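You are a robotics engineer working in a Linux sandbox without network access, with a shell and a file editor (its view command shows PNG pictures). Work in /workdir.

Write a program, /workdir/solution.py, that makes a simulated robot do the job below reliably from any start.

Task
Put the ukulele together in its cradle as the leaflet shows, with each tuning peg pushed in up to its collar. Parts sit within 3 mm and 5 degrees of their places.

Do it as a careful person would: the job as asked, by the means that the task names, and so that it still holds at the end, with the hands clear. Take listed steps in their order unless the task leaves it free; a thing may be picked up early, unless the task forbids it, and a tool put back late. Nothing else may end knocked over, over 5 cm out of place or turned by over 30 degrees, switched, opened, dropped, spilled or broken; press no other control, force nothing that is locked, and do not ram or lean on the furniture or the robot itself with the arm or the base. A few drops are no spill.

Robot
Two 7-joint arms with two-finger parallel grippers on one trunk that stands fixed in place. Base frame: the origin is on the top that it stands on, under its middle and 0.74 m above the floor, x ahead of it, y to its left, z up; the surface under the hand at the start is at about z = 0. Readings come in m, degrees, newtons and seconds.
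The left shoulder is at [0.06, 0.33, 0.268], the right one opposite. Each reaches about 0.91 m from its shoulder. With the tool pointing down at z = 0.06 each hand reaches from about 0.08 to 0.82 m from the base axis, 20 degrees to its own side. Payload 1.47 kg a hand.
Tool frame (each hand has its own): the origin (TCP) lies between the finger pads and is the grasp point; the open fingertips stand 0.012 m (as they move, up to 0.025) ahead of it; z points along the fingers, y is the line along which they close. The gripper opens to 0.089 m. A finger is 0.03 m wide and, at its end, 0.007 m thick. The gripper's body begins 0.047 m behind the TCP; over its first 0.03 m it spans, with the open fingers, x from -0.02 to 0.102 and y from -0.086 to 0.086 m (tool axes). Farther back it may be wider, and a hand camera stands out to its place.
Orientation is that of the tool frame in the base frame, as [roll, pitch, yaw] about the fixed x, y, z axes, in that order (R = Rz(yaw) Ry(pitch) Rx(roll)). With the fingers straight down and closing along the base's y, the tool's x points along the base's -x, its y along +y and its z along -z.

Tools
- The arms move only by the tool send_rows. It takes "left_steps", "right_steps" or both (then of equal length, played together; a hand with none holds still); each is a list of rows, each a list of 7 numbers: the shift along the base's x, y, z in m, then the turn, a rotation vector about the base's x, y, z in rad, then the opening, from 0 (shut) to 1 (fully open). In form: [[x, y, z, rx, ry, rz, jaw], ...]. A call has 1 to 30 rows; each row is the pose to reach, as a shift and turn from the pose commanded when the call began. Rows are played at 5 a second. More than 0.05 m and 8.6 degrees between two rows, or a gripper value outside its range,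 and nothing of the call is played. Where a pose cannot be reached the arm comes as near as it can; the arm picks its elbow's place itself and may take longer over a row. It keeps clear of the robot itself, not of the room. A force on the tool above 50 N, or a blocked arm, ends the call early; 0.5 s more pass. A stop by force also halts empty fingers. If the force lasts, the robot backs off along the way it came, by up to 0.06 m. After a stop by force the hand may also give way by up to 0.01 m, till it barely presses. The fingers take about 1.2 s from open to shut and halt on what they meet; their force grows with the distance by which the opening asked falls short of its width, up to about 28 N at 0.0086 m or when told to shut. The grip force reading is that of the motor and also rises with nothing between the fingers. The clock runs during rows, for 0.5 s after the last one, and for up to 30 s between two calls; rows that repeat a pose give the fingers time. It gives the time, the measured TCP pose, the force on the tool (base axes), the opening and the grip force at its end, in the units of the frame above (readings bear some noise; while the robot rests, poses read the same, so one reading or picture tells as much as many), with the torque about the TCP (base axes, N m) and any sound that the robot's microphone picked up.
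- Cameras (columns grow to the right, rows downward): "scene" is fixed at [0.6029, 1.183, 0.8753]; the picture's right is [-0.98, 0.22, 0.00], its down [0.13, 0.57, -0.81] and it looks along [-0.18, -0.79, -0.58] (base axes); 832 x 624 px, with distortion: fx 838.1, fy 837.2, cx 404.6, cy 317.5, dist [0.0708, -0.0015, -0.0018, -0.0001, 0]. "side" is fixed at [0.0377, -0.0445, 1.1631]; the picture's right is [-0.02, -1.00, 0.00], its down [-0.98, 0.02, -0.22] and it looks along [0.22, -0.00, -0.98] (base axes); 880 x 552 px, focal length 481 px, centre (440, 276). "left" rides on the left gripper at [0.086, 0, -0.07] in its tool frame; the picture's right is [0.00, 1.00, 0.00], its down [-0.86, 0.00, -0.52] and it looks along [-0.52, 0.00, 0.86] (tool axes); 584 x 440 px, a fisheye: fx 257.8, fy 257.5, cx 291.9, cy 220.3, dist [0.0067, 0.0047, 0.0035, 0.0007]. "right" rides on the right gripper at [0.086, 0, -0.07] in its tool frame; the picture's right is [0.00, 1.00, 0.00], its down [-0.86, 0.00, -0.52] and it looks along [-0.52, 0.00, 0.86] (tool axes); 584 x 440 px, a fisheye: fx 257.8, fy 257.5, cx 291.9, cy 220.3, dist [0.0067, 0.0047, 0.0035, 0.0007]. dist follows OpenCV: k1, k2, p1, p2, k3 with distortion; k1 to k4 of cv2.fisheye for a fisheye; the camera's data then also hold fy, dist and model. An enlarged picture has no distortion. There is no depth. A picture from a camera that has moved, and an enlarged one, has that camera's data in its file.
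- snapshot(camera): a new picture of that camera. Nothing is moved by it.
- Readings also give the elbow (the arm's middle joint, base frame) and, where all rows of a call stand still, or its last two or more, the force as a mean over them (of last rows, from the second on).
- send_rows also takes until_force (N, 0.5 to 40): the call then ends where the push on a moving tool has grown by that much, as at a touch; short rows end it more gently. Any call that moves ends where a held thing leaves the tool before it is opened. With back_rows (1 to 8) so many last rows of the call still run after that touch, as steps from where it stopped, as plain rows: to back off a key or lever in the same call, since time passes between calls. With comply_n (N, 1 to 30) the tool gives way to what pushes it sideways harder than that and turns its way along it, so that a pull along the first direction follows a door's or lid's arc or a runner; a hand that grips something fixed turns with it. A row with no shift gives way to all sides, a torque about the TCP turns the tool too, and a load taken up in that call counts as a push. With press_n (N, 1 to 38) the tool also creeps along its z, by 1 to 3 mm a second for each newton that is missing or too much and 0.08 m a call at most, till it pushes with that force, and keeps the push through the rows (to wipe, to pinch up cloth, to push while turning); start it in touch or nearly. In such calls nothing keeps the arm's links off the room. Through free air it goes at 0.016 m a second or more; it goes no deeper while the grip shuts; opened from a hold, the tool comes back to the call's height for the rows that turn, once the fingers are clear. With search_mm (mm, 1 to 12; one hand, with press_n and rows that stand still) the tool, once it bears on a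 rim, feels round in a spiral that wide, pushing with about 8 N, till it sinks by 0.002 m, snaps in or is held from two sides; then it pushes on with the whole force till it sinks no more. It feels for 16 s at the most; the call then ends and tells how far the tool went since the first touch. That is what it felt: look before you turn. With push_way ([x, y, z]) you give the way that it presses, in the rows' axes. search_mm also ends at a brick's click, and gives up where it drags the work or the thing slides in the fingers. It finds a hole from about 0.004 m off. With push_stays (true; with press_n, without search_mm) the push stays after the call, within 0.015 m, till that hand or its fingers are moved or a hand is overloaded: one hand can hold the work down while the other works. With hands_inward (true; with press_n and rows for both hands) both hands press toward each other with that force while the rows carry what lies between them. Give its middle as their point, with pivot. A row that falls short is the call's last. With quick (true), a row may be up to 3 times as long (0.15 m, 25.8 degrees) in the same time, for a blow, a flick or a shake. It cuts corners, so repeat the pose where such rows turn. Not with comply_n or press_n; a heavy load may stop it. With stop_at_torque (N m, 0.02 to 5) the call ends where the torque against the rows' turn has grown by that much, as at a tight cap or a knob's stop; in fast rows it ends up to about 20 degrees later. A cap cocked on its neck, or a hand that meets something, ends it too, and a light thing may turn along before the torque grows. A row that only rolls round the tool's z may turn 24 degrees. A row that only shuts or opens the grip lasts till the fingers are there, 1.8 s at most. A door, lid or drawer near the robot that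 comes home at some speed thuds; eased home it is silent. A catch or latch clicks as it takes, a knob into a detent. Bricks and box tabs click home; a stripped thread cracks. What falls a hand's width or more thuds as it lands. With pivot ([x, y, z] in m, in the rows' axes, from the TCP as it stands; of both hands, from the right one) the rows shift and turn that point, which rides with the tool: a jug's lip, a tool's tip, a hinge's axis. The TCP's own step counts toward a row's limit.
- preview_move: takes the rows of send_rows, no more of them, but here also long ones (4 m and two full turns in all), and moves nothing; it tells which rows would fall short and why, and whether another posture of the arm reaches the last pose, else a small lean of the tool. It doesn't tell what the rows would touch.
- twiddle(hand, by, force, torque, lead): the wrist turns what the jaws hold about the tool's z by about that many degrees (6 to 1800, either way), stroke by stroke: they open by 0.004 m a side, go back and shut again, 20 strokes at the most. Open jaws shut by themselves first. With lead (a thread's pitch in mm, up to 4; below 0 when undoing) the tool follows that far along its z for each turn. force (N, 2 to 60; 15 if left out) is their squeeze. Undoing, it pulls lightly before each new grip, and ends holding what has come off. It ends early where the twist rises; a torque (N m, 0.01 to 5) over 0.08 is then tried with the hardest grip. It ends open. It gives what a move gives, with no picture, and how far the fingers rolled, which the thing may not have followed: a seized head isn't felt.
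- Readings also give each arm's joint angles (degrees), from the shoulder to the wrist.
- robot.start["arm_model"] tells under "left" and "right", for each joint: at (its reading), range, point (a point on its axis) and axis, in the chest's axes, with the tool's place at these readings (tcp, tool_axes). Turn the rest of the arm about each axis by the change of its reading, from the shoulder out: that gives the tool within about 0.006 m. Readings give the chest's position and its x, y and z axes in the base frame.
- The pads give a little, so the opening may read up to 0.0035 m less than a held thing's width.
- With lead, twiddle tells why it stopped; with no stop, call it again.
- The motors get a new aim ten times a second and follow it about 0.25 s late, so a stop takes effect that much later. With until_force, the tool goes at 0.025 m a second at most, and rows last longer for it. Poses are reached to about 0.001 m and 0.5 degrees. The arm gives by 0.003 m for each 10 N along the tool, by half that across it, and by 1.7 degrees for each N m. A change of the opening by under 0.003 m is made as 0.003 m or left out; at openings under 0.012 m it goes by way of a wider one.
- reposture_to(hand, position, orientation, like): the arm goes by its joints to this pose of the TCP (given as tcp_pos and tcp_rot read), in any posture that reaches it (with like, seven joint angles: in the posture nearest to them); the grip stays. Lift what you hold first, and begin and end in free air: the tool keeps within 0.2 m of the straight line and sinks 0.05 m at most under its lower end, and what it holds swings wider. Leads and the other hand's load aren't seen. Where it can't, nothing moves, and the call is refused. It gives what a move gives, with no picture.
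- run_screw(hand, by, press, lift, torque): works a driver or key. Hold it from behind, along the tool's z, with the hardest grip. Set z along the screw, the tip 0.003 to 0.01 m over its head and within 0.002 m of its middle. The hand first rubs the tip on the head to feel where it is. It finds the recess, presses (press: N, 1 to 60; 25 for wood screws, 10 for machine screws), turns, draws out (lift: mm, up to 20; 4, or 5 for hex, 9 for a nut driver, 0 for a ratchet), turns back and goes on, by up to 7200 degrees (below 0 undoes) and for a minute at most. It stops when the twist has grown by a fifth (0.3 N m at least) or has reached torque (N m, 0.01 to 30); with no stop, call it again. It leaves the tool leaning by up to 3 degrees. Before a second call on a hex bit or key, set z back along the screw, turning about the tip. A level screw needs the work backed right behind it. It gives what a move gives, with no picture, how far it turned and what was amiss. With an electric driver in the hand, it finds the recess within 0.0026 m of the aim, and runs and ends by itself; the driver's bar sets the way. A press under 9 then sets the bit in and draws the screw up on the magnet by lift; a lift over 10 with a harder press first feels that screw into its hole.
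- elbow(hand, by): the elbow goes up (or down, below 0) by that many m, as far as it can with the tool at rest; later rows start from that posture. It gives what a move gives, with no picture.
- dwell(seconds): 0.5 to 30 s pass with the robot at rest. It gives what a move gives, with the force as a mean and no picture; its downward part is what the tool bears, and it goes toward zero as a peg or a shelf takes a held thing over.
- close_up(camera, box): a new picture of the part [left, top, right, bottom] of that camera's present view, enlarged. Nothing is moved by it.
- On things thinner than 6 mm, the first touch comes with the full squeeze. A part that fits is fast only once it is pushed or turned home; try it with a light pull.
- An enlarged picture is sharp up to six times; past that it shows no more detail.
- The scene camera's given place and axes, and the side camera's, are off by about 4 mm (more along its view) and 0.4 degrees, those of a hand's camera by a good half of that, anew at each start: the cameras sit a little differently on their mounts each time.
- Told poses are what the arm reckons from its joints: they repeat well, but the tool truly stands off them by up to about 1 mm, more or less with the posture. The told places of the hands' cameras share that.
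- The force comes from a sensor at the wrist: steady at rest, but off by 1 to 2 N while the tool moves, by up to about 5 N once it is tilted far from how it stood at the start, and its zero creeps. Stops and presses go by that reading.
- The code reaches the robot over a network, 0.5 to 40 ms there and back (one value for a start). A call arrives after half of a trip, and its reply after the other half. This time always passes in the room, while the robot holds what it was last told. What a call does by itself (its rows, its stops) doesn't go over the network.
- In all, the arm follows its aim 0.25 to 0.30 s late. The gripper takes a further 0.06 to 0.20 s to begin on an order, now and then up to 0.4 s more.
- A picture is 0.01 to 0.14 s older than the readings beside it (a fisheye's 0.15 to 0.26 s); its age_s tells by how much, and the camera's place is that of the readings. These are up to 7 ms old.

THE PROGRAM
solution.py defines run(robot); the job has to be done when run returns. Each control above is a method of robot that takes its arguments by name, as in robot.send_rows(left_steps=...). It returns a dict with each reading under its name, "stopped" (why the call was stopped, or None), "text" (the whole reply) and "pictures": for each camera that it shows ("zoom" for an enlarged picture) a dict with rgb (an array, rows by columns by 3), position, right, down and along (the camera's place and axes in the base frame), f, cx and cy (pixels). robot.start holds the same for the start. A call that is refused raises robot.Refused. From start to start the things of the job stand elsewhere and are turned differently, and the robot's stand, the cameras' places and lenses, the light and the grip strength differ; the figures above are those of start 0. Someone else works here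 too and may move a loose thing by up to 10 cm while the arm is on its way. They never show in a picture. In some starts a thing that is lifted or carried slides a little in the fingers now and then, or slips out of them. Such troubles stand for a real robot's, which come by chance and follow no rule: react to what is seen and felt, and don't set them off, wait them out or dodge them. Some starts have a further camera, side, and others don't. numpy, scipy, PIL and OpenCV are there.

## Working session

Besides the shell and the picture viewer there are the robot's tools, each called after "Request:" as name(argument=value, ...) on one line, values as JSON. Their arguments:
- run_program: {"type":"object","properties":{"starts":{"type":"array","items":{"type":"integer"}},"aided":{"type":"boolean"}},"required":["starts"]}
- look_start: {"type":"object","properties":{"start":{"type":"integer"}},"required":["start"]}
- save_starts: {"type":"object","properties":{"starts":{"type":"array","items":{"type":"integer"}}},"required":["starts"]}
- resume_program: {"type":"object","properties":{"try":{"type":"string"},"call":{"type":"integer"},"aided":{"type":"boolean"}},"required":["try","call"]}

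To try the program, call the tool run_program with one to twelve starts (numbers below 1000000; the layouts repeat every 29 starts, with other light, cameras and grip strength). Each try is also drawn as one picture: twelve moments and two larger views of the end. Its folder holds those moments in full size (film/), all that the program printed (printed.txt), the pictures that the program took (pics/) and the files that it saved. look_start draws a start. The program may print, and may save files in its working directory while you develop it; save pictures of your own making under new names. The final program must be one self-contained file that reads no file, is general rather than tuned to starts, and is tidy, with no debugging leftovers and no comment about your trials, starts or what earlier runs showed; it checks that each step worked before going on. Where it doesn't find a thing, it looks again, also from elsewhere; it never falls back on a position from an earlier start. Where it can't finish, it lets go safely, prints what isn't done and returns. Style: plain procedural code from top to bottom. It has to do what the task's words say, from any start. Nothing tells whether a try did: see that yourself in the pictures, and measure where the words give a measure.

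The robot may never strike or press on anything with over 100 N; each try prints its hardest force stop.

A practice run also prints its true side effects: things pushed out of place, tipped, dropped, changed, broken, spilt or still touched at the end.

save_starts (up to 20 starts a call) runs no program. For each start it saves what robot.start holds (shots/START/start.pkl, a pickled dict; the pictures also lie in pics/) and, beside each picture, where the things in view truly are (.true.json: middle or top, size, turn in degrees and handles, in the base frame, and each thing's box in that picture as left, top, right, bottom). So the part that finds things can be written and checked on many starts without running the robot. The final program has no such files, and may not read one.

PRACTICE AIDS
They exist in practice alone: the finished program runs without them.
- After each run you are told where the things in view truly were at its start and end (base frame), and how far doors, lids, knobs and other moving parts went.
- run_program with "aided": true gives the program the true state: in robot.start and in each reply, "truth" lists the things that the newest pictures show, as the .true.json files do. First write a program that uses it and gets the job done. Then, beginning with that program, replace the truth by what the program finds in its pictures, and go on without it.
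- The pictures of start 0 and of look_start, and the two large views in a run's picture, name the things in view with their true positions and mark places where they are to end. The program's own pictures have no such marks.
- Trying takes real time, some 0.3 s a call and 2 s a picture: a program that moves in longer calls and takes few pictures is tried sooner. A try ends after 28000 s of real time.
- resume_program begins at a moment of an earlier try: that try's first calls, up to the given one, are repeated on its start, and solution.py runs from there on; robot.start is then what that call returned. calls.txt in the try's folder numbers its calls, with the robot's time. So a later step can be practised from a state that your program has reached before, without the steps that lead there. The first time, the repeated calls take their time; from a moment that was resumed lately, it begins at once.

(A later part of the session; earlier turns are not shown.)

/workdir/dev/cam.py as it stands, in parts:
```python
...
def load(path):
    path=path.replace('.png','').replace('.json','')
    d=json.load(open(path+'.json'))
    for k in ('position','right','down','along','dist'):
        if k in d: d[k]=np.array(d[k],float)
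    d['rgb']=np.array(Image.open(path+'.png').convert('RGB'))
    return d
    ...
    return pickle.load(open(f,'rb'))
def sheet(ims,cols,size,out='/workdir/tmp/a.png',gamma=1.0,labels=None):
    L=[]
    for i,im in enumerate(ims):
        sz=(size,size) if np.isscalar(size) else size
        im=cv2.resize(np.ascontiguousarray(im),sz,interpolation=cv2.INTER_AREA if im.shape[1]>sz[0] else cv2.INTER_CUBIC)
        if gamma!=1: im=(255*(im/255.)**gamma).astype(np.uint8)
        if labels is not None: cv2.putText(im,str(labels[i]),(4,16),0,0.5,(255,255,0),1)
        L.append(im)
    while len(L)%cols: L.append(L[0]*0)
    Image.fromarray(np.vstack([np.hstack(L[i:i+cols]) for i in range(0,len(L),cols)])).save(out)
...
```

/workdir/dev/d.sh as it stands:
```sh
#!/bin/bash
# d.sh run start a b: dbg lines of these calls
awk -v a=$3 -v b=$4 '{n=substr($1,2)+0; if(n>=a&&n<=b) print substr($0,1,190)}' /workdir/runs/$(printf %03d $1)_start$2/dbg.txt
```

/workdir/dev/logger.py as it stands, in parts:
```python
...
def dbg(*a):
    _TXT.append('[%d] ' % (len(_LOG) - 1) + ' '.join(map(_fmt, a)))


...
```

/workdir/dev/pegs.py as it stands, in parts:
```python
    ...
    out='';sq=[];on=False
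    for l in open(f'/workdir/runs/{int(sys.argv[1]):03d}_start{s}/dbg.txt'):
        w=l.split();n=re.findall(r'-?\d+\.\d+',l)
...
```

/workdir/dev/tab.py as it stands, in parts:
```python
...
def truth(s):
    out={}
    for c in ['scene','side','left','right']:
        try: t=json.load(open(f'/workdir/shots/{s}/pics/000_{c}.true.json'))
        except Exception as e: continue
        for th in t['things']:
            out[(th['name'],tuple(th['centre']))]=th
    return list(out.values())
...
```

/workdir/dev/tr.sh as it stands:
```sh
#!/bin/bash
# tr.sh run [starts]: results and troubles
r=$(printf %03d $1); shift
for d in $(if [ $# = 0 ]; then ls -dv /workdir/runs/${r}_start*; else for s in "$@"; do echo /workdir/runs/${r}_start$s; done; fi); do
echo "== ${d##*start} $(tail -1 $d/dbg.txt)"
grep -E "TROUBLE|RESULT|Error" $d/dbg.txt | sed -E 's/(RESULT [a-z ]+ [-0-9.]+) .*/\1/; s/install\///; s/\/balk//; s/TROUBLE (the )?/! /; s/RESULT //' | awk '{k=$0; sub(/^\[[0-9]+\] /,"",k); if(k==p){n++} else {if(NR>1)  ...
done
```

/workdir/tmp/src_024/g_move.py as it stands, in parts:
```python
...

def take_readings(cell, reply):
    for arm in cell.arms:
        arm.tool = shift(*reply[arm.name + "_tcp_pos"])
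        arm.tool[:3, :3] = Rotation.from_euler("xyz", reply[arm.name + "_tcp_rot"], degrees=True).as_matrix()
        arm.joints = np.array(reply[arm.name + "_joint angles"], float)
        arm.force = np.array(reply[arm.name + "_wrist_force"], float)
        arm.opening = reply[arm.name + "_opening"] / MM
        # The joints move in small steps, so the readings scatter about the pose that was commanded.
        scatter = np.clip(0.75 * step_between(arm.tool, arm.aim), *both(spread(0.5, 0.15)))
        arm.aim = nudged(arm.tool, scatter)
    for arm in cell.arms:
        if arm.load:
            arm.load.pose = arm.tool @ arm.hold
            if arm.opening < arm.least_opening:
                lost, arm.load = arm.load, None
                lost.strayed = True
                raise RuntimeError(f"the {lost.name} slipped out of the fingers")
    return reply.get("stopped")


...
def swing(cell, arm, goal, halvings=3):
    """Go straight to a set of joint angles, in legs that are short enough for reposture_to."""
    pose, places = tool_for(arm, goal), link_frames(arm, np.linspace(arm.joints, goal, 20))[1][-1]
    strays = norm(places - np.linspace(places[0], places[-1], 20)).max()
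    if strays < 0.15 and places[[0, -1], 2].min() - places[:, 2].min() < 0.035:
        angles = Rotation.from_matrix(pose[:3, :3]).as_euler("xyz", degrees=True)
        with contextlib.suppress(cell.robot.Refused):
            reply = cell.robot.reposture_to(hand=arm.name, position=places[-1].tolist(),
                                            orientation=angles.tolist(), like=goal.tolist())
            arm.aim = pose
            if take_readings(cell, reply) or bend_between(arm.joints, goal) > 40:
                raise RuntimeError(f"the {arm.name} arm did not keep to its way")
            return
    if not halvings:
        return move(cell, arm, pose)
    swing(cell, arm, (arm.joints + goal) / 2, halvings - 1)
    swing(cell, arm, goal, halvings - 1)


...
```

```bash
cd /workdir/dev; ./tr.sh 24 172 154 159 167 150 171 170 165 2>/dev/null | sed 's/fetch\/pick_up\///g; s/take_readings//g' | cut -c1-1700
```

```text
== 172 [1741] real 4698.19 cpu 798.12
[210] brace -0.42; [288] neck -0.26; [345] soundboard -0.11; [382] rosette -0.38; [425] bridge -0.25; [442] ! fingers missed the saddle @ grasp/close_on x2; [583] saddle 0.14; [641] string guide 0.08; [685] fretboard 0.56; [838] peg -0.01; [977] peg -0.03; [1098] peg 0.02; [1208] peg -0.13; [1270] ! rosette slipped out of the fingers @ bring_to_seat/move/glide/send/; [1349] ! rosette is nowhere to be seen @ find_again x6
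== 154 [1220] real 3818.82 cpu 487.08
[227] brace -0.38; [322] neck -0.3; [341] ! soundboard slipped out of the fingers @ bring_to_seat/step_aside/travel/fly/glide/send/; [397] soundboard -0.1; [437] rosette -0.36; [481] bridge -0.28; [524] saddle 0.16; [582] string guide -0.01; [627] fretboard 0.44; [751] peg -0.03; [772] ! peg slipped out of the fingers @ fetch/set_down/travel/fly/swing/; [914] peg 0.03; [1046] peg -0.07; [1153] ! headstock cannot be made out @ press_home/follow_neck; [1178] peg 0.03
== 159 [1559] real 5545.04 cpu 505.12
[172] brace -0.11; [226] neck -0.34; [270] soundboard 0.31; [311] rosette -0.43; [353] bridge -0.07; [440] ! saddle does not go in @ lower_in x4; [821] saddle 1.72; [821] ! saddle is not home @ install; [840] saddle 1.27; [895] string guide -0.23; [914] ! fingers missed the fretboard @ grasp/close_on; [958] fretboard 0.54; [1076] peg 0.02; [1232] peg 0.04; [1360] peg 0.1; [1493] ! headstock cannot be made out @ press_home/follow_neck; [1516] peg 0.06
== 167 [1814] real 4245.41 cpu 666.1
[160] brace -0.31; [265] neck -0.17; [308] soundboard 0.08; [348] rosette -0.35; [393] bridge -0.21; [435] saddle 0.21; [519] string guide -0.14; [561] fretboard 0.63; [710] peg 0.05; [882] peg 0.08; [891] ! there is no grip on the peg @ miss x3; [1131] peg 0.13; [1139] ! peg is not where it was seen @ inspect/locate/miss; [1314] ! there is no grip on the peg @ miss; [1396] ! peg is nowhere to be seen @ find_again x5
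== 150 [686] real 1670.67 cpu 303.53
[217] ! fingers missed the brace @ grasp/close_on; [231] ! brace is not where it was seen @ inspect/locate/miss; [266] ! there is no grip on the brace @ miss x3; [506] ! brace is not where it was seen @ locate/miss; [683] ! there is no grip on the brace @ miss
== 171 [1846] real 6152.32 cpu 635.39
[221] brace -0.45; [318] neck -0.29; [362] soundboard -0.07; [426] rosette -0.39; [471] bridge -0.26; [514] saddle 0.27; [572] string guide -0.34; [614] fretboard 0.32; [864] peg 0.01; [1029] ! peg does not go in @ start_peg x2; [1365] peg -0.06; [1373] ! peg is not where it was seen @ inspect/locate/miss; [1521] peg 0.04; [1613] ! headstock cannot be made out @ press_home/follow_neck; [1636] peg 16.45; [1636] ! peg is not home @ install; [1662] peg 0.12; [1739] rosette -0.42; [1797] string guide -0.4
== 170 [1448] real 4270.15 cpu 528.61
[226] brace -0.4; [307] neck -0.29; [350] soundboard 0.59; [390] rosette -0.36; [436] bridge -0.34; [488] saddle 0.23; [546] string guide -0.13; [591] fretboard 0.4; [789] peg -0.1; [981] peg 0.1; [1127] peg -0.09; [1258] ! headstock cannot be made out @ press_home/follow_neck; [1284] peg 0.02; [1360] rosette -0.41; [1404] string guide -0.18
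== 165 [1975] real 5858.04 cpu 909.97
[227] brace -0.4; [306] neck -0.32; [349] soundboard 0.08; [387] rosette -0.43; [401] ! fingers met something beside the bridge @ grasp/close_on x2; [461] bridge -0.12; [504] saddle 0.45; [533] ! string guide is not where it was seen @ locate/miss; [721] ! string guide does not sit in the fingers as it should @ grasp; [774] string guide -0.05; [818] fretboard 0.51; [993] peg -0.17; [1160] peg -0.11; [1347] peg -0.17; [1399] ! right arm has no clear way @ start_peg/stand_against/travel/fly/route x2; [1565] peg 0.06; [1621] ! there is no grip on the rosette @ miss x4; [1829] ! rosette is nowhere to be seen @ find_again x3
```

```bash
cd /workdir/runs; cat 024_start*/dbg.txt | grep SAYS | sed -E 's/^\[[0-9]+\] //; s/[-0-9.]+/N/g' | sort | uniq -c | sort -rn | cut -c1-170 | head -12; for s in 172 167 171 170 165 154 159; do echo "$s: $(grep -E 'examined (rosette|saddle|string|fret)' 024_start$s/dbg.txt | sed -E 's/examined //; s/string //' | awk '{printf "%s%s %s %s %s %s %s; ", $1,substr($2,1,3),substr($3,1,1),$4,$5,$6,$7}' | cut -c1-520)"; done; ls 024_start171/film; cat ../dev/pics.py | head -20
```

```text
     56 SAYS stopped in row N (right hand): touch
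     55 SAYS stopped in row N (left hand): touch
      2 SAYS stopped in row N (left hand): the arm was blocked
      1 SAYS stopped in row N (right hand): the held thing left the tool
      1 SAYS stopped in row N (left hand): the held thing left the tool
      1 SAYS stopped (right hand): the held thing left the tool
      1 SAYS heard: thud
172: [597]ros T -0.37 [0.16 0.66 -0.47; [597]sad T 0.16 [0.29 0.2 0.11; [1235]gui T -0.35 [-1.25 0.35 -0.55; [1235]fre T 0.09 [-0.48 -0.06 -0.01; [1249]ros F 8.81 [-19.93 -1.64 6.5; [1249]sad F -4.2 [0.99 0.79 -5.56; 
167: [450]ros T 0.04 [0.25 0.22 -0.33; [450]sad T 0.52 [0.04 0.26 0.38; 
171: [528]ros T -0.67 [-0.22 -0.1 -0.76; [528]sad T 0.48 [-0.12 -0.65 -0.15; [1689]gui F -0.52 [-2.99 0.31 -0.53; [1689]fre T 0.28 [-0.08 -0.07 0.08; [1704]ros F 7.88 [18.22 -9.39 7.66; [1704]sad T 0.46 [0.28 0.58 0.44; [1753]gui F -0.39 [-3.2 0.48 -0.47; [1829]gui T -0.01 [0.12 0.38 -0.01; [1829]fre T 1.14 [-0.2 -0.06 0.52; [1844]ros T -0.19 [-0.11 0.07 -0.57; [1844]sad T 0.28 [-0.35 0.47 0.26; 
170: [502]ros T -0.6 [-0.48 -0.08 -0.68; [502]sad T -0.28 [-0.12 -0.09 -0.3; [1310]gui F -0.45 [6.0 -0.02 -0.79; [1310]fre T -0.09 [-0.45 0.27 -0.39; [1325]ros F 10.73 [-4.77 0.22 6.25; [1325]sad T 0.05 [-0.75 0.34 0.03; [1430]gui T 0.57 [0.38 0.42 0.27; [1430]fre T 0.96 [-0.45 0.16 0.06; [1446]ros T -0.09 [-0.69 0.35 -0.4; [1446]sad T 0.32 [-0.06 0.36 0.2; 
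165: [518]ros T -0.21 [-0.57 0.08 -0.37; [518]sad T 0.6 [0.24 -0.33 0.57; [1594]gui F -0.89 [2.23 -0.03 -1.12; [1594]fre T -0.7 [-0.26 0.67 -0.91; [1609]ros F -0.22 [4.87 0.14 -0.63; [1609]sad T 0.28 [-0.21 0.09 -0.16; 
154: [538]ros T -0.43 [-0.02 -0.25 -0.51; [538]sad T 0.42 [0.21 0.13 0.39; [1204]gui T -0.01 [1.16 0.22 -0.18; [1204]fre T -0.02 [-0.42 -0.46 -0.14; [1218]ros T -0.52 [-0.07 0.09 -0.58; [1218]sad T 0.34 [-0.06 -0.03 0.31; 
159: [838]sad T 1.27 [0.66 -0.35 1.25; [852]ros T -0.54 [-0.01 -0.08 -0.56; [852]sad T 1.0 [0.45 0.49 0.92; [1543]gui T -0.51 [0.94 0.45 -0.66; [1543]fre T 0.26 [-0.61 -0.27 -0.25; [1557]ros T -0.68 [-0.04 -0.07 -0.77; [1557]sad T -0.21 [0.5 -0.26 -0.27; 
00_0s.png
01_52s.png
02_147s.png
03_266s.png
04_419s.png
05_652s.png
06_1002s.png
07_1244s.png
08_1533s.png
09_1886s.png
10_2444s.png
11_2922s.png
# pics.py run start:call,call ... : the raw pictures taken at or just before these calls
from show import *
n=int(sys.argv[1]);ims=[];lab=[]
for a in sys.argv[2:]:
    s,calls=a.split(':');s=int(s);L=pickle.load(open(rundir(n,s)+'/log.pkl','rb'))
    for c in calls.split(','):
        c=max(i for i in range(int(c)+1) if L[i][0]=='close_up');v=loadview(n,s,c,None);ims.append(draw(v,[]));lab.append(f'{s}:{c}')
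k=len(ims);sheet(ims,min(k,3) if k<=6 else 4 if k<=12 else 6,420 if k<=6 else 330 if k<=12 else 240,labels=lab)
```

```bash
cd /workdir/dev; cat > fr.py <<'E'
# fr.py run start:bx,by ... : crops of the film frames round the rosette
import sys,glob,cv2,json,numpy as np
rows=[]
for a in sys.argv[2:]:
    s,p=a.split(':');p=np.array([*map(float,p.split(',')),.065]);d=f'/workdir/runs/{int(sys.argv[1]):03d}_start{s}'
    c=json.load(open(glob.glob(d+'/pics/000_scene.json')[0]));row=[]
    v=p-c['position'];u=np.array([v@c['right'],v@c['down']])/(v@c['along'])*c['f']+[c['cx'],c['cy']]
    for f in sorted(glob.glob(d+'/film/*.png'))[5:]:
        im=cv2.imread(f);k=im.shape[1]/832;im=cv2.resize(cv2.getRectSubPix(im,(int(110*k),int(110*k)),tuple(u*k)),(210,210),interpolation=cv2.INTER_CUBIC)
        cv2.putText(im,s+' '+f.split('_')[-1][:-4],(2,14),0,.5,(0,255,255));row.append(im)
    rows.append(np.hstack(row))
cv2.imwrite('/workdir/tmp/a.png',np.vstack(rows))
E
python fr.py 24 172:.32,.135 167:.27,.085 171:.32,.085 170:.27,.085 165:.27,.085; for s in 172 167 171 170 165; do echo -n "$s: "; grep RESULT ../runs/024_start$s/dbg.txt | while read c r n x; do c=${c//[\[\]]/}; echo -n "${n:0:3}@$(awk -v c=$c '$1==c{print int($2)}' ../runs/024_start$s/calls.txt) "; done; echo; done
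```

```text
172: bra@405 nec@554 sou@642 ros@707 bri@770 sad@1188 str@1282 fre@1350 peg@1605 peg@1831 peg@2037 peg@2204 
167: bra@307 nec@539 sou@603 ros@673 bri@739 sad@798 str@947 fre@1008 peg@1242 peg@1526 peg@1944 
171: bra@419 nec@564 sou@631 ros@764 bri@835 sad@898 str@987 fre@1046 peg@1400 peg@2101 peg@2346 peg@2529 peg@2571 ros@2731 str@2826 
170: bra@422 nec@561 sou@626 ros@700 bri@770 sad@850 str@945 fre@1017 peg@1324 peg@1612 peg@1837 peg@2078 ros@2256 str@2318 
165: bra@426 nec@577 sou@643 ros@710 bri@833 sad@899 str@1424 fre@1493 peg@1755 peg@2038 peg@2289 peg@2679 
```

View /workdir/tmp/a.png

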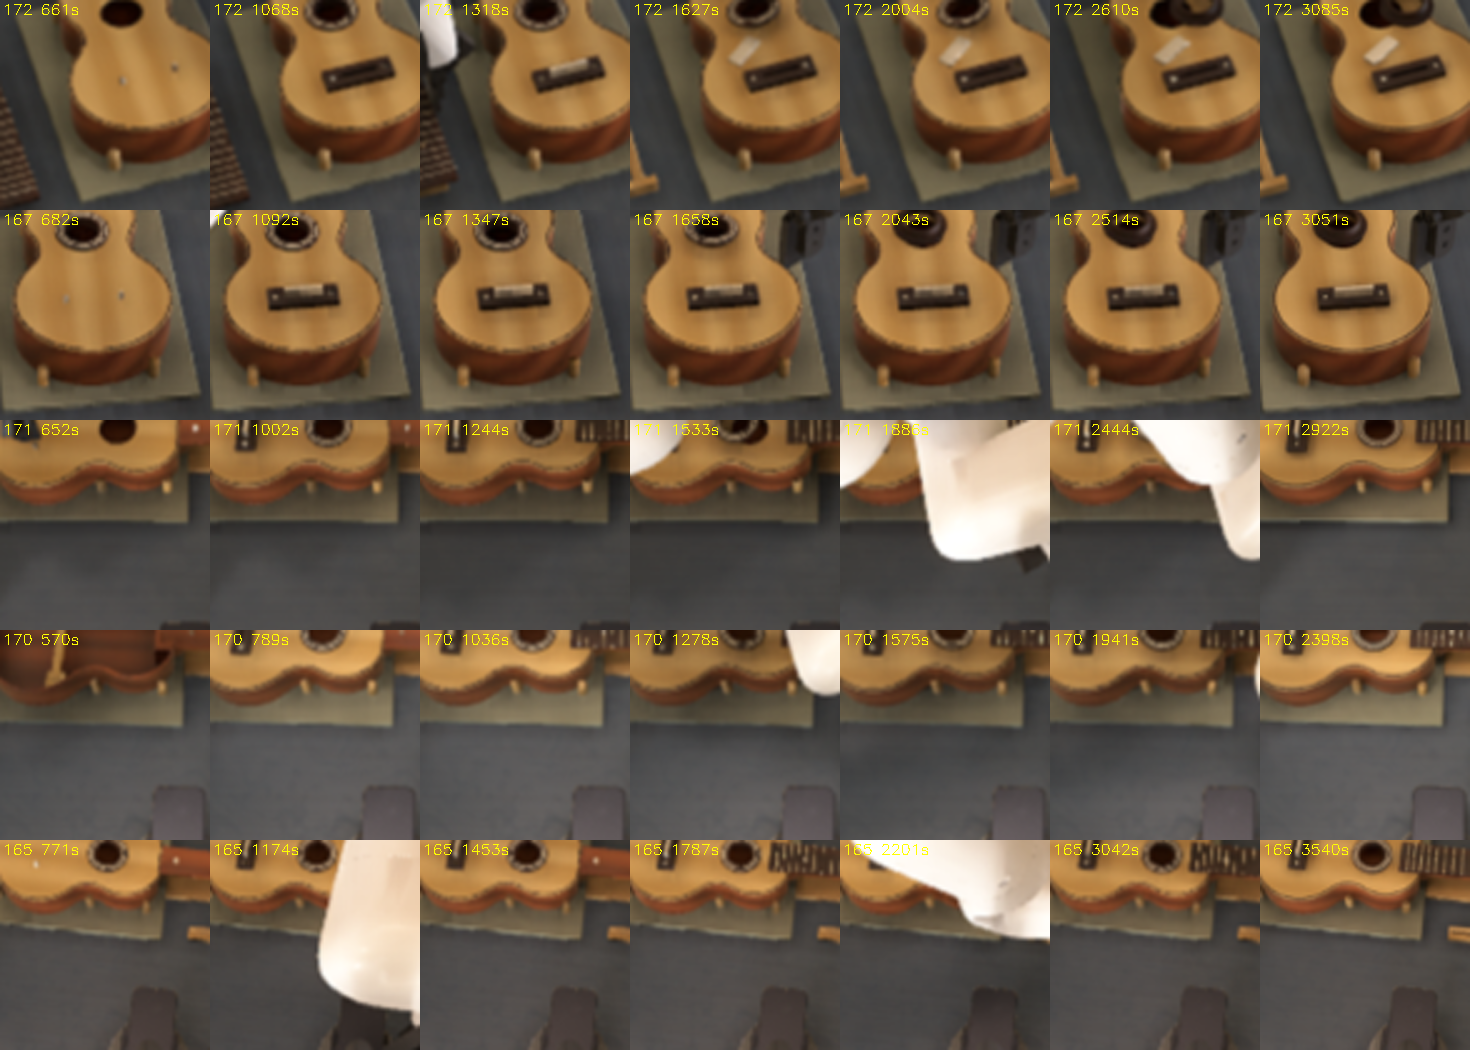

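```bash
cd /workdir/dev; cat pg.sh; grep -E "blocked|thud" ../runs/024_start*/dbg.txt | cut -c1-120; ./pg.sh 24 172 686 838 | cut -c1-900; python - <<'E'
import pickle,glob
for f in sorted(glob.glob('/workdir/runs/0*/log.pkl'))[:40]:
    L=pickle.load(open(f,'rb'))
    n=[(x[0],len(x[2]['truth'])) for x in L if isinstance(x,tuple) and len(x)==3 and 'truth' in x[2]]
    if n: print(f,len(L),len(n),n[:6])
E
```

```text
#!/bin/bash
# pg.sh run start a b: compact log with squeezes on one line
/workdir/dev/d.sh "$@" | grep -vE "SAYS|unwound|grasped|REFUSED" | awk '/squeeze/{printf "%s/%.0f ",$3,$4; q=1; next} {if(q)print ""; q=0; if($2=="sight")print $1,$2,$4,$5; else if($2=="stance")print $1,$2,$3,$4; else print substr($0,1,110)}'
../runs/024_start154/dbg.txt:[772] SAYS heard: thud
../runs/024_start165/dbg.txt:[969] SAYS stopped in row 2 (left hand): the arm was blocked
../runs/024_start167/dbg.txt:[858] SAYS stopped in row 2 (left hand): the arm was blocked
[695] resting [0.82]
[695] locate peg 0.82 [394.84 -388.02 20.85][-0.02 -0.28 -0.06] moved [0.45 0.75]
[695] plan peg right sides 6.65 0.0 21 30.0 [-19.5 0.0 20.93][180.0 0.0 -0.0] [-20.0 -5.0 10.0 160.0 2.0 25.0 
[702] held 0.86 [0.24 0.02 -0.11 0.16 0.27 0.04]
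[709] plan peg left True 4.42 0.0 21 30.0 [-19.5 0.0 20.93][180.0 0.0 180.0] [71.0 13.0 3.0 139.0 -1.0 28.0 16
[722] resting [0.82]
[722] locate peg 0.82 [159.08 -59.59 5.91][0.3 -2.94 120.08] moved [1.02 2.88]
[722] plan peg left True 5.63 0.35 21 30.0 [-19.5 0.0 21.93][180.0 0.0 180.0] [78.0 14.0 -3.0 136.0 3.0 32.0 1
[729] held 0.93 [0.38 0.21 -0.76 0.45 0.52 0.02]
[734] neck 0.84 [-0.37 -0.73 -1.31 -0.1 -0.46 -0.48]
[734] sight [0.86 0.91]
[736] stance right 6.09
[744] neck 0.81 [-2.54 0.02 0.05 0.03 -0.03 -0.4]
[744] sight [0.82 0.87]
[747] neck 0.78 [-2.31 0.09 0.28 0.02 -0.03 -0.37]
[747] sight [0.82 0.91]
0.0/0 0.0/1 0.0/0 0.0/0 1.55/1 2.46/1 3.06/2 3.06/3 3.16/5 3.36/5 5.15/6 6.86/6 7.06/7 
[763] neck 0.8 [4.34 -0.44 -0.74 -0.03 -0.09 1.32]
[763] sight [0.85 0.92]
[763] seen 19.59 [-19.58 -0.04 -0.68 -0.26 -0.52 -1.56]
0.0/0 0.0/2 0.1/3 0.4/5 0.4/6 0.5/7 1.19/7 1.4/9 1.91/10 2.01/9 4.01/10 5.11/10 8.01/9 
[778] neck 0.82 [2.36 0.18 -0.12 0.12 -0.06 0.81]
[778] sight [0.87 0.88]
[778] seen 11.75 [-11.74 -0.15 -1.15 -0.7 -0.6 -1.22]
[782] neck 0.81 [1.96 -0.12 -0.28 0.22 -0.02 0.26]
[782] sight [0.85 0.87]
[782] stance left 0.07
[786] stance right 4.06
0.0/0 0.0/1 0.0/2 -0.0/4 -0.1/5 0.3/6 0.9/7 1.4/8 3.0/8 5.0/7 6.4/8 8.4/8 10.3/8 12.3/8 13.1/9 13.1/9 13.3/11 13.4/11 13.6/13 13.6/14 13.6/15 13.6/15 13.7/17 
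[818] neck 0.72 [0.93 0.35 0.26 0.17 -0.05 0.05]
[818] astray 0.0 0.93
[838] neck 0.78 [0.72 -0.42 0.15 0.03 -0.3 -0.07]
[838] sight [0.82 0.87]
[838] examined peg True -0.01 [0.02 0.82 -0.56 0.95 -0.76 -0.13]
[838] RESULT peg -0.01 [0.02 0.82 -0.56 0.95 -0.76 -0.13]
[838] plan peg right True 11.28 0.25 21 30.0 [-19.28 0.0 20.14][180.0 -15.0 180.0] [-50.0 -12.0 41.0 161.0 7.0
/workdir/runs/007_start29/log.pkl 70 70 [('start', 14), ('reposture_to', 14), ('dwell', 14), ('close_up', 14), ('close_up', 14), ('close_up', 14)]
/workdir/runs/007_start30/log.pkl 71 71 [('start', 14), ('reposture_to', 14), ('dwell', 14), ('close_up', 14), ('close_up', 14), ('close_up', 14)]
/workdir/runs/007_start35/log.pkl 71 71 [('start', 14), ('reposture_to', 14), ('dwell', 14), ('close_up', 14), ('close_up', 14), ('close_up', 14)]
/workdir/runs/007_start37/log.pkl 71 71 [('start', 14), ('reposture_to', 14), ('dwell', 14), ('close_up', 14), ('close_up', 14), ('close_up', 14)]
/workdir/runs/007_start38/log.pkl 71 71 [('start', 14), ('reposture_to', 14), ('dwell', 14), ('close_up', 14), ('close_up', 14), ('close_up', 14)]
/workdir/runs/007_start39/log.pkl 71 71 [('start', 14), ('reposture_to', 14), ('dwell', 14), ('close_up', 14), ('close_up', 14), ('close_up', 14)]
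/workdir/runs/007_start41/log.pkl 71 71 [('start', 14), ('reposture_to', 14), ('dwell', 14), ('close_up', 14), ('close_up', 14), ('close_up', 14)]
/workdir/runs/007_start43/log.pkl 71 71 [('start', 14), ('reposture_to', 14), ('dwell', 14), ('close_up', 14), ('close_up', 14), ('close_up', 14)]
/workdir/runs/007_start45/log.pkl 71 71 [('start', 14), ('reposture_to', 14), ('dwell', 14), ('close_up', 14), ('close_up', 14), ('close_up', 14)]
/workdir/runs/007_start47/log.pkl 71 71 [('start', 14), ('reposture_to', 14), ('dwell', 14), ('close_up', 14), ('close_up', 14), ('close_up', 14)]
/workdir/runs/007_start49/log.pkl 71 71 [('start', 14), ('reposture_to', 14), ('dwell', 14), ('close_up', 14), ('close_up', 14), ('close_up', 14)]
/workdir/runs/007_start54/log.pkl 71 71 [('start', 14), ('reposture_to', 14), ('dwell', 14), ('close_up', 14), ('close_up', 14), ('close_up', 14)]
/workdir/runs/008_start43/log.pkl 37 37 [('start', 14), ('reposture_to', 14), ('dwell', 14), ('send_rows', 14), ('close_up', 14), ('reposture_to', 14)]
/workdir/runs/009_start43/log.pkl 53 53 [('start', 14), ('reposture_to', 14), ('dwell', 14), ('send_rows', 14), ('close_up', 14), ('reposture_to', 14)]
/workdir/runs/010_start31/log.pkl 81 80 [('start', 14), ('reposture_to', 14), ('dwell', 14), ('send_rows', 14), ('close_up', 14), ('reposture_to', 13)]
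/workdir/runs/010_start33/log.pkl 145 144 [('start', 14), ('reposture_to', 14), ('dwell', 14), ('send_rows', 14), ('close_up', 14), ('reposture_to', 13)]
/workdir/runs/010_start43/log.pkl 141 140 [('start', 14), ('reposture_to', 14), ('dwell', 14), ('send_rows', 14), ('close_up', 14), ('reposture_to', 14)]
/workdir/runs/013_start39/log.pkl 317 313 [('start', 14), ('reposture_to', 14), ('dwell', 14), ('send_rows', 14), ('close_up', 14), ('reposture_to', 13)]
/workdir/runs/013_start43/log.pkl 341 326 [('start', 14), ('reposture_to', 14), ('dwell', 14), ('send_rows', 14), ('close_up', 14), ('reposture_to', 14)]
/workdir/runs/013_start46/log.pkl 320 320 [('start', 14), ('reposture_to', 14), ('dwell', 14), ('send_rows', 14), ('close_up', 14), ('reposture_to', 13)]
/workdir/runs/014_start29/log.pkl 294 294 [('start', 14), ('reposture_to', 14), ('dwell', 14), ('reposture_to', 14), ('dwell', 14), ('reposture_to', 14)]
/workdir/runs/015_start43/log.pkl 351 183 [('start', 14), ('reposture_to', 14), ('dwell', 14), ('reposture_to', 13), ('dwell', 13), ('reposture_to', 14)]
/workdir/runs/016_start39/log.pkl 199 199 [('start', 14), ('reposture_to', 14), ('dwell', 14), ('send_rows', 14), ('close_up', 14), ('reposture_to', 13)]
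/workdir/runs/016_start43/log.pkl 194 194 [('start', 14), ('reposture_to', 14), ('dwell', 14), ('send_rows', 14), ('close_up', 14), ('reposture_to', 14)]
/workdir/runs/016_start46/log.pkl 184 184 [('start', 14), ('reposture_to', 14), ('dwell', 14), ('send_rows', 14), ('close_up', 14), ('reposture_to', 13)]
/workdir/runs/018_start46/log.pkl 174 174 [('start', 14), ('reposture_to', 14), ('dwell', 14), ('reposture_to', 13), ('dwell', 13), ('reposture_to', 14)]
/workdir/runs/019_start46/log.pkl 10 10 [('start', 14), ('dwell', 14), ('send_rows', 14), ('reposture_to', 14), ('reposture_to', 14), ('dwell', 14)]
/workdir/runs/020_start46/log.pkl 62 62 [('start', 14), ('dwell', 14), ('send_rows', 14), ('reposture_to', 14), ('reposture_to', 14), ('dwell', 14)]
```

```bash
cd /workdir/dev; cat > replay.sh <<'E'
#!/bin/bash
# replay.sh run start a b: solution.py repeats these logged calls and prints true changes
cat > /workdir/solution.py <<F
import pickle,numpy as np
def run(robot):
    L=pickle.load(open('/workdir/runs/$(printf %03d $1)_start$2/log.pkl','rb'));out=[]
    for i in range($3+1,$4+1):
        n,k,r=L[i]
        if n=='close_up' or 'refused' in r: continue
        r=getattr(robot,n)(**k);out.append((i,n,k,{a:b for a,b in r.items() if a!='pictures'}))
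    pickle.dump(out,open('rep.pkl','wb'))
F
E
chmod +x replay.sh; python - <<'E'
import pickle
L=pickle.load(open('/workdir/runs/024_start172/log.pkl','rb'));C=open('/workdir/runs/024_start172/calls.txt').read().split('\n')
print(sum('refused' in x[2] for x in L[:735]),L[733][0],L[733][2].get('clock'),L[734][0],C[731:736])
E
./replay.sh 24 172 734 1208
```

```text
0 send_rows 1461.5 close_up ['732 1460.3 s dwell', '733 1461.5 s send_rows', '734 1461.5 s close_up', '735 1464.6 s send_rows', '736 1467.6 s send_rows']
```

Request:
resume_program(try="024_start172", call=734, aided=true)

```text
start 172: the program ran to its end; ended at 2070 s after 400 calls; force stops 0; side effects: none; picture: runs/025_start172/film.png
truly, at the start (base frame, m): spruce brace middle [0.024, -0.16, 0.008], turned -173.0 degrees; ukulele neck middle [0.475, -0.097, 0.03], turned -90.0 degrees; spruce soundboard middle [0.375, 0.475, 0.022], turned 73.0 degrees; rosette ring middle [0.353, -0.23, 0.006], turned -1.0 degrees; ukulele bridge middle [0.406, -0.037, 0.005], turned 12.0 degrees; fretboard middle [0.48, 0.209, 0.017], turned -90.0 degrees; white saddle middle [0.367, 0.012, 0.002], turned 166.0 degrees; black string guide middle [0.153, 0.019, 0.008], turned -23.0 degrees; tuning peg middle [0.321, -0.346, 0.012], turned -92.0 degrees; tuning peg middle [0.394, -0.332, 0.02], turned -90.0 degrees; tuning peg middle [0.314, -0.388, 0.02], turned -90.0 degrees; tuning peg middle [0.394, -0.388, 0.02], turned -90.0 degrees; leaflet middle [0.62, 0.049, 0.133], turned -90.0 degrees; ukulele body middle [0.32, 0.18, 0.034], turned -90.0 degrees
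truly, at the end (base frame, m): spruce brace middle [0.32, 0.2, 0.052], turned 90.0 degrees; ukulele neck middle [0.32, -0.077, 0.044], turned -90.0 degrees; spruce soundboard middle [0.32, 0.18, 0.062], turned -90.0 degrees; rosette ring middle [0.325, 0.148, 0.069], turned -138.0 degrees; ukulele bridge middle [0.32, 0.232, 0.068], turned 90.0 degrees; fretboard middle [0.319, -0.011, 0.066], turned -90.0 degrees; white saddle middle [0.32, 0.232, 0.074], turned 90.0 degrees; black string guide middle [0.313, -0.116, 0.065], turned -90.0 degrees; tuning peg middle [0.349, -0.202, 0.048], turned 90.0 degrees; tuning peg middle [0.349, -0.157, 0.048], turned 90.0 degrees; tuning peg middle [0.292, -0.202, 0.048], turned -90.0 degrees; tuning peg middle [0.291, -0.157, 0.048], turned -90.0 degrees; leaflet middle [0.62, 0.049, 0.133], turned -90.0 degrees; ukulele body middle [0.32, 0.18, 0.034], turned -90.0 degrees
```

```bash
cd /workdir/dev; cat > tj.py <<'E'
# tj.py dir [a b]: true changes of the seated parts
import pickle,sys,os,numpy as np
d='/workdir/runs/'+sys.argv[1]
R=pickle.load(open(d+'/rep.pkl','rb')) if os.path.exists(d+'/rep.pkl') else [(i,*x) for i,x in enumerate(pickle.load(open(d+'/log.pkl','rb'))) if 'truth' in x[2] and x[0]!='close_up']
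N=('body','soundboard','ring','saddle','neck','fretboard','guide')
def T(r): return {t['name'].split()[-1]:t for t in r['truth']}
def s(t): return '%d,%d,%d/%d/%d'%(*np.round(np.array(t['centre'])*1e3),t['yaw'],t['tilt'])
def F(r): return ' '.join(str(np.round(r[h+'_wrist_force']).astype(int)).replace(' ',',').replace(',,',',') for h in('left','right'))
last={}
for i,n,k,r in R:
    t=T(r)
    if len(sys.argv)>2:
        if int(sys.argv[2])<=i<=int(sys.argv[3]): print(i,n[:4],[len(k[h+'_steps']) for h in('left','right') if h+'_steps' in k],F(r),' '.join(x[:3]+' '+s(t[x]) for x in N if x in t and (x not in last or s(t[x])!=s(last[x]))))
        last.update(t)
    else:
        ch=[x for x in N if x in t and x in last and x!='neck' and (np.abs(np.subtract(t[x]['centre'],last[x]['centre'])).max()>.0015 or abs(t[x]['yaw']-last[x]['yaw'])>2)]
        if ch: print(i,' '.join(x[:3]+' '+s(t[x]) for x in ch),end='; ')
        last.update({x:t[x] for x in t if x in ch or x not in last})
E
python tj.py 025_start172
```

```text
752 gui 323,-116,65/-89/1; 753 fre 322,-11,66/-89/0; 788 gui 317,-116,65/-89/0; 793 gui 315,-116,65/-90/0; 805 fre 320,-10,66/-90/0; 883 rin 326,149,69/-138/0; 899 rin 324,149,69/-138/0; 901 sou 318,181,64/-90/1 sad 318,233,76/90/1; 902 bod 319,181,36/-90/1; 903 rin 323,148,71/-138/1; 906 bod 319,181,34/-90/0 rin 324,148,69/-138/0 sad 320,233,74/90/0; 910 sou 319,181,62/-90/0; 913 gui 313,-116,65/-90/0; 943 rin 326,148,69/-138/0; 1017 gui 315,-116,65/-90/0; 1043 rin 325,150,69/-137/0; 1046 fre 322,-10,66/-89/1 gui 317,-115,65/-89/1; 1061 gui 315,-115,65/-90/0; 1069 gui 317,-115,65/-90/0; 1072 gui 315,-115,65/-90/1; 1075 fre 320,-9,66/-90/0; 1137 gui 313,-116,65/-90/0; 1139 fre 320,-11,66/-90/0; 1141 gui 316,-116,65/-90/0; 1142 gui 314,-116,65/-90/0; 1144 rin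 326,148,69/-138/0; 1150 gui 312,-116,66/-90/1; 1154 gui 314,-116,66/-90/1; 
```

```bash
cd /workdir/dev; python tj.py 025_start172 866 913 | cut -c1-190; ./pg.sh 24 172 850 920 | cut -c1-300
```

```text
866 repo [] [,0,-1,1] [1,1,0] 
867 repo [] [0,0,1] [1,1,0] 
868 dwel [] [0,0,1] [1,1,0] 
869 send [4] [0,0,1] [1,1,0] 
870 send [7] [1,0,1] [1,1,0] 
871 send [9] [0,0,1] [1,1,0] 
874 send [4] [0,0,1] [,0,1,-1] 
877 send [6] [0,0,1] [,1,1,-1] 
878 send [2, 2] [1,0,1] [,0,1,-1] 
879 send [2, 2] [2,0,1] [-1,-1,0] gui 315,-116,65/-90/0
880 send [2, 2] [4,0,1] [-3,-1,1] bod 320,181,34/-90/0 sad 320,234,74/91/0 nec 321,-76,44/-90/1 fre 321,-10,66/-90/1 gui 315,-116,65/-90/1
881 send [2, 2] [5,1,0] [-3,0,1] sou 320,181,63/-90/0 rin 320,136,61/-55/0 nec 321,-76,45/-89/1 fre 320,-10,67/-90/1
882 send [2, 2] [6,1,1] [-4,-1,1] sou 320,181,62/-90/0 rin 321,136,61/-55/0 nec 321,-76,44/-90/0 fre 321,-10,66/-90/0 gui 315,-116,65/-90/0
883 send [2, 2] [6,2,1] [-5,0,0] sou 320,181,62/-89/0 rin 326,149,69/-138/0 sad 320,233,74/91/9 nec 322,-76,44/-90/0 gui 315,-115,65/-90/0
884 send [2, 2] [7,0,1] [-5,0,0] nec 321,-76,44/-90/0 fre 320,-10,66/-90/0 gui 314,-116,65/-90/0
885 send [2, 2] [8,0,0] [-6,0,0] sou 320,181,62/-90/0 sad 320,233,74/91/8 nec 321,-76,45/-90/0
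886 send [2, 2] [8,0,1] [-6,0,-1] sad 320,233,74/90/8 nec 321,-76,44/-90/0 fre 321,-10,66/-90/0 gui 315,-116,65/-90/0
887 send [2, 2] [10,0,0] [-8,0,0] nec 322,-76,44/-90/0 fre 321,-10,66/-89/0
888 send [2, 2] [10,0,0] [-9,1,0] rin 325,149,69/-138/0 nec 322,-76,44/-89/0 gui 315,-115,65/-90/0
889 send [2, 2] [11,0,0] [-10,,0,,0] nec 322,-76,45/-89/0 gui 315,-116,65/-90/0
890 send [2, 2] [13,1,0] [-10,,0,,0] nec 322,-76,45/-89/1 gui 315,-115,65/-90/1
891 send [2, 2] [13,2,0] [-11,,0,,0] nec 321,-76,45/-90/1 fre 320,-10,66/-89/1 gui 315,-116,65/-90/1
892 send [2, 2] [13,2,1] [-11,-1,-1] sad 320,233,74/90/7 nec 321,-76,44/-89/0 fre 321,-10,66/-89/0 gui 315,-116,65/-90/0
893 send [12, 12] [,3,-1,1] [-2,2,0] nec 321,-76,44/-90/0 fre 320,-10,66/-89/0 gui 315,-115,65/-90/0
896 send [2, 2] [,4,-1,1] [-4,0,1] sad 320,233,74/90/0 nec 321,-76,44/-89/0
897 send [2, 2] [,5,-1,0] [-4,3,1] bod 319,181,34/-90/0 sou 319,181,62/-90/0 nec 322,-76,44/-89/1 fre 320,-10,66/-89/1 gui 315,-116,65/-89/1
898 send [2, 2] [,7,-2,0] [-6,2,3] sad 320,234,74/90/0 gui 316,-116,65/-89/1
899 send [2, 2] [,8,-2,-1] [-7,2,3] sou 319,181,63/-90/0 rin 324,149,69/-138/0 sad 319,234,74/90/0 nec 322,-76,45/-89/1
900 send [2, 2] [,9,-1,0] [-7,2,3] 
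901 send [2, 2] [11,-2,-1] [-9,3,4] bod 319,181,35/-90/1 sou 318,181,64/-90/1 rin 324,148,70/-138/1 sad 318,233,76/90/1 nec 322,-76,45/-89/2 fre 320,-11,67/-89/2 gui 316,-116,65/-89/2
902 send [2, 2] [12,-1,-1] [-9,3,4] bod 319,181,36/-90/1 gui 315,-116,65/-89/2
903 send [2, 2] [13,-1,-1] [-11,,4,,3] rin 323,148,71/-138/1 fre 319,-11,67/-89/2
904 send [2, 2] [14,-2,-2] [-12,,4,,3] bod 319,181,35/-90/1 sou 319,181,64/-90/1 rin 324,148,70/-138/1 sad 319,233,75/90/1 nec 322,-76,45/-89/1 fre 320,-11,67/-89/1 gui 315,-116,65/-89/1
905 send [2, 2] [15,-2,-1] [-12,,2,,3] sou 318,181,64/-90/1 sad 319,233,76/90/1 fre 319,-11,67/-89/1
906 send [2, 2] [15,-1,0] [-13,,2,,3] bod 319,181,34/-90/0 sou 319,181,63/-90/0 rin 324,148,69/-138/0 sad 320,233,74/90/0 fre 320,-11,66/-89/1
907 send [2, 2] [15,-1,0] [-13,,1,,3] bod 319,181,35/-90/1 sou 319,181,64/-90/1 rin 324,148,70/-138/1 sad 319,233,75/90/1 fre 320,-11,67/-89/1
908 send [2, 2] [15,-2,0] [-13,,1,,3] bod 319,181,34/-90/0 sou 319,181,63/-90/0 rin 324,149,69/-138/0 sad 320,233,74/90/0 nec 321,-76,45/-89/1 fre 320,-10,67/-89/1
909 send [2, 2] [16,0,0] [-12,,0,,2] rin 325,149,69/-138/0 fre 320,-10,66/-89/1 gui 315,-116,65/-90/1
910 send [12, 12] [3,1,1] [-2,-1,1] sou 319,181,62/-90/0 nec 321,-76,44/-89/0 fre 320,-10,66/-89/0 gui 315,-116,65/-90/0
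913 send [3] [0,0,1] [1,1,0] nec 319,-76,44/-90/0 fre 319,-10,66/-90/0 gui 313,-116,65/-90/0
[850] resting [0.82]
[850] locate peg 0.82 [314.86 -388.0 20.54][0.55 -0.39 -0.12] moved [0.61 1.31]
[850] plan peg right True 10.79 0.25 21 30.0 [-19.28 0.0 20.14][180.0 -15.0 180.0] [-43.0 -11.0 32.0 162.0 5.0
[857] held 0.89 [0.09 0.0 -0.39 0.49 0.68 0.03]
[862] neck 0.54 [0.45 0.22 -0.6 0.0 0.08 0.18]
[862] sight [0.74 0.77]
[864] stance left 8.07
[873] neck 0.84 [-0.45 0.37 -0.35 0.07 -0.06 -0.08]
[873] sight [0.85 0.8]
[876] neck 0.77 [-0.2 0.26 -0.64 0.17 -0.09 -0.11]
[876] sight [0.84 0.79]
0.0/0 0.0/1 0.8/3 1.0/4 1.3/5 1.6/6 2.1/6 3.2/6 4.8/7 5.0/7 5.1/8 5.6/9 5.5/11 5.6/12 5.7/13 7.6/13 
[895] neck 0.75 [0.62 0.14 -0.65 0.37 -0.14 0.25]
[895] sight [0.84 0.84]
[895] seen 18.09 [-18.09 0.4 -0.37 -0.51 -0.57 -0.89]
0.0/0 0.0/2 0.09/3 0.39/4 0.38/6 0.49/7 0.49/7 0.49/8 0.79/9 0.88/11 1.09/11 2.39/12 3.89/12 4.59/12 7.19/12 
[912] neck 0.76 [2.41 -0.01 -0.93 0.51 -0.23 0.76]
[912] sight [0.84 0.84]
[912] seen 10.8 [-10.78 -0.2 -0.49 -1.23 -0.46 -1.88]
[916] neck 0.79 [-1.13 0.2 -0.77 0.01 -0.03 -0.13]
[916] sight [0.88 0.81]
[916] stance right 2.96
```

```bash
cd /workdir/dev; cat > ry.py <<'E'
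import pickle,glob,re,numpy as np
from scipy.spatial.transform import Rotation as Ro
from tab import truth
for f in sorted(glob.glob('/workdir/runs/02[1-4]_start*/dbg.txt')+glob.glob('/workdir/runs/02[6-9]_start*/dbg.txt')):
    d=f[:-8];s=int(d.split('start')[1]);L=pickle.load(open(d+'/log.pkl','rb'));D=open(f).read().split('\n')
    R=Ro.from_euler('z',[t for t in truth(s%29) if 'ring' in t['name']][0]['yaw'],degrees=True);cur=None;out=[]
    for l in D:
        m=re.match(r'\[(\d+)\] (\w+) ?(\S*) ?(\S*)',l)
        if not m: continue
        i=int(m[1])
        if m[2]=='plan': cur,h=m[3],m[4]
        if m[2]=='grasped' and cur=='rosette':
            j=next((j for j in range(i,len(L)) if L[j][0]=='send_rows' and L[j][1].get(h+'_steps',[[0]*7])[-1][6]>0),None)
            if j: R=Ro.from_euler('xyz',L[j][2][h+'_tcp_rot'],degrees=True)*Ro.from_euler('xyz',L[i][2][h+'_tcp_rot'],degrees=True).inv()*R
        if m[2]=='RESULT': out.append('Y%.0f'%((R.as_euler('xyz',degrees=True)[2]+90)%360) if m[3]=='rosette' else m[3][0] if out else '') if out or m[3]=='rosette' else 0
        if m[2]=='review' and m[3]=='rosette': v=[abs(float(x)) for x in l.split('[')[2].strip(']').split()[:3]];out.append('!OUT' if max(v)>2 or float(m[4])<.5 else '+')
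        if m[2]=='examined' and m[3]=='rosette': out.append('+' if m[4]=='True' else '!OUT')
        if 'rosette slipped' in l: out.append('(slip)')
    if out: print(d.split('/')[-1].replace('_start',':'),''.join(out),end=' | ')
E
python ry.py; grep -n -A12 "def ring_model" ../src/c_parts.py; grep -n -A12 "def board_model" ../src/c_parts.py; python pics.py 24 154:1218 165:1609 172:1290 170:1325
```

```text
022:100 Y240bsssf | 022:101 Y211bssfp | 022:102 (slip) | 022:91 Y279bssfp | 022:99 Y346bssfp | 023:116 Y267bs+sfppppp+ | 023:117 Y200bs+ | 023:118 Y261bs+sfpppp!OUTY219 | 023:120 Y170bs!OUTY156sfpppp!OUTY215 | 023:124 (slip)Y173bs+sfpppp!OUTY38 | 023:125 Y312bss+ | 023:128 Y157bs+sfpppp+spp | 023:129 Y287bss+sfpppp | 023:131 Y271b | 023:143 Y210b | 024:154 Y11bs+sfpppp+ | 024:159 Y308bss+sfpppp+ | 024:165 Y26bs+sfpppp!OUT | 024:167 Y193bs+sfppp | 024:170 Y355bs+sfpppp!OUTY295s+ | 024:171 Y327bs+sfppppp!OUTY190s+ | 024:172 Y35bs+sfpppp!OUT(slip) | 81:def ring_model():
82-    pieces = [turned([(28.8, -4), (28.8, 0)], sides=72), turned([(22.5, -12), (22.5, -4)], sides=72)]
83-    inlay = (18.2, 0), (21.0, -1), (22.45, 1), (25.0, -1), (26.45, 1)
84-    return model_of(pieces + [line(circle(radius, (0, 0, 0), sides=72), light=light) for radius, light in inlay], 2)
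85-
86-
87-def bridge_model():
88-    pieces = [block(both(35.9), both(11.8), (-9, 0)), line(rectangle(both(20), both(2.3), 0), light=-1)]
89-    return model_of(pieces + [line(circle(3.5, (x, 0, 0)), light=-1) for x in both(28)])
90-
91-
92-def bar_model(length, width):
93-    return model_of([block(both(length / 2), both(width / 2), (-16, 0))])
47:def board_model():
48-    pieces = [line(at_height(outline(inset), 0), light=light) for inset, light in ((0.83, 1), (2.87, -1))]
49-    pieces += [line(circle(23, (45.16, 0, 0), sides=72), light=-1)] + [pin(-51.65, y, 8.4) for y in both(28)]
50-    edge = outline(0, 33)[16:]
51-    for pair in zip(edge[:-1], edge[1:]):
52-        strip = np.vstack([pair, np.multiply(pair, [1, -1])])
53-        pieces.append(solid(at_height(strip, 0) + at_height(strip, -3.3) + at_height(strip * 0.95, -10), False))
54-    return model_of(pieces, 2)
55-
56-
57-def neck_model():
58-    pieces = [solid(corners([0], both(7.76), (-39.3, -3.4)) + corners([-16], both(13.1), (-39.3, -3.4))),
59-              solid(corners([0], both(22), (-9.4, 0)) + corners([172.3], both(18), (-9.4, 0)), False),
```

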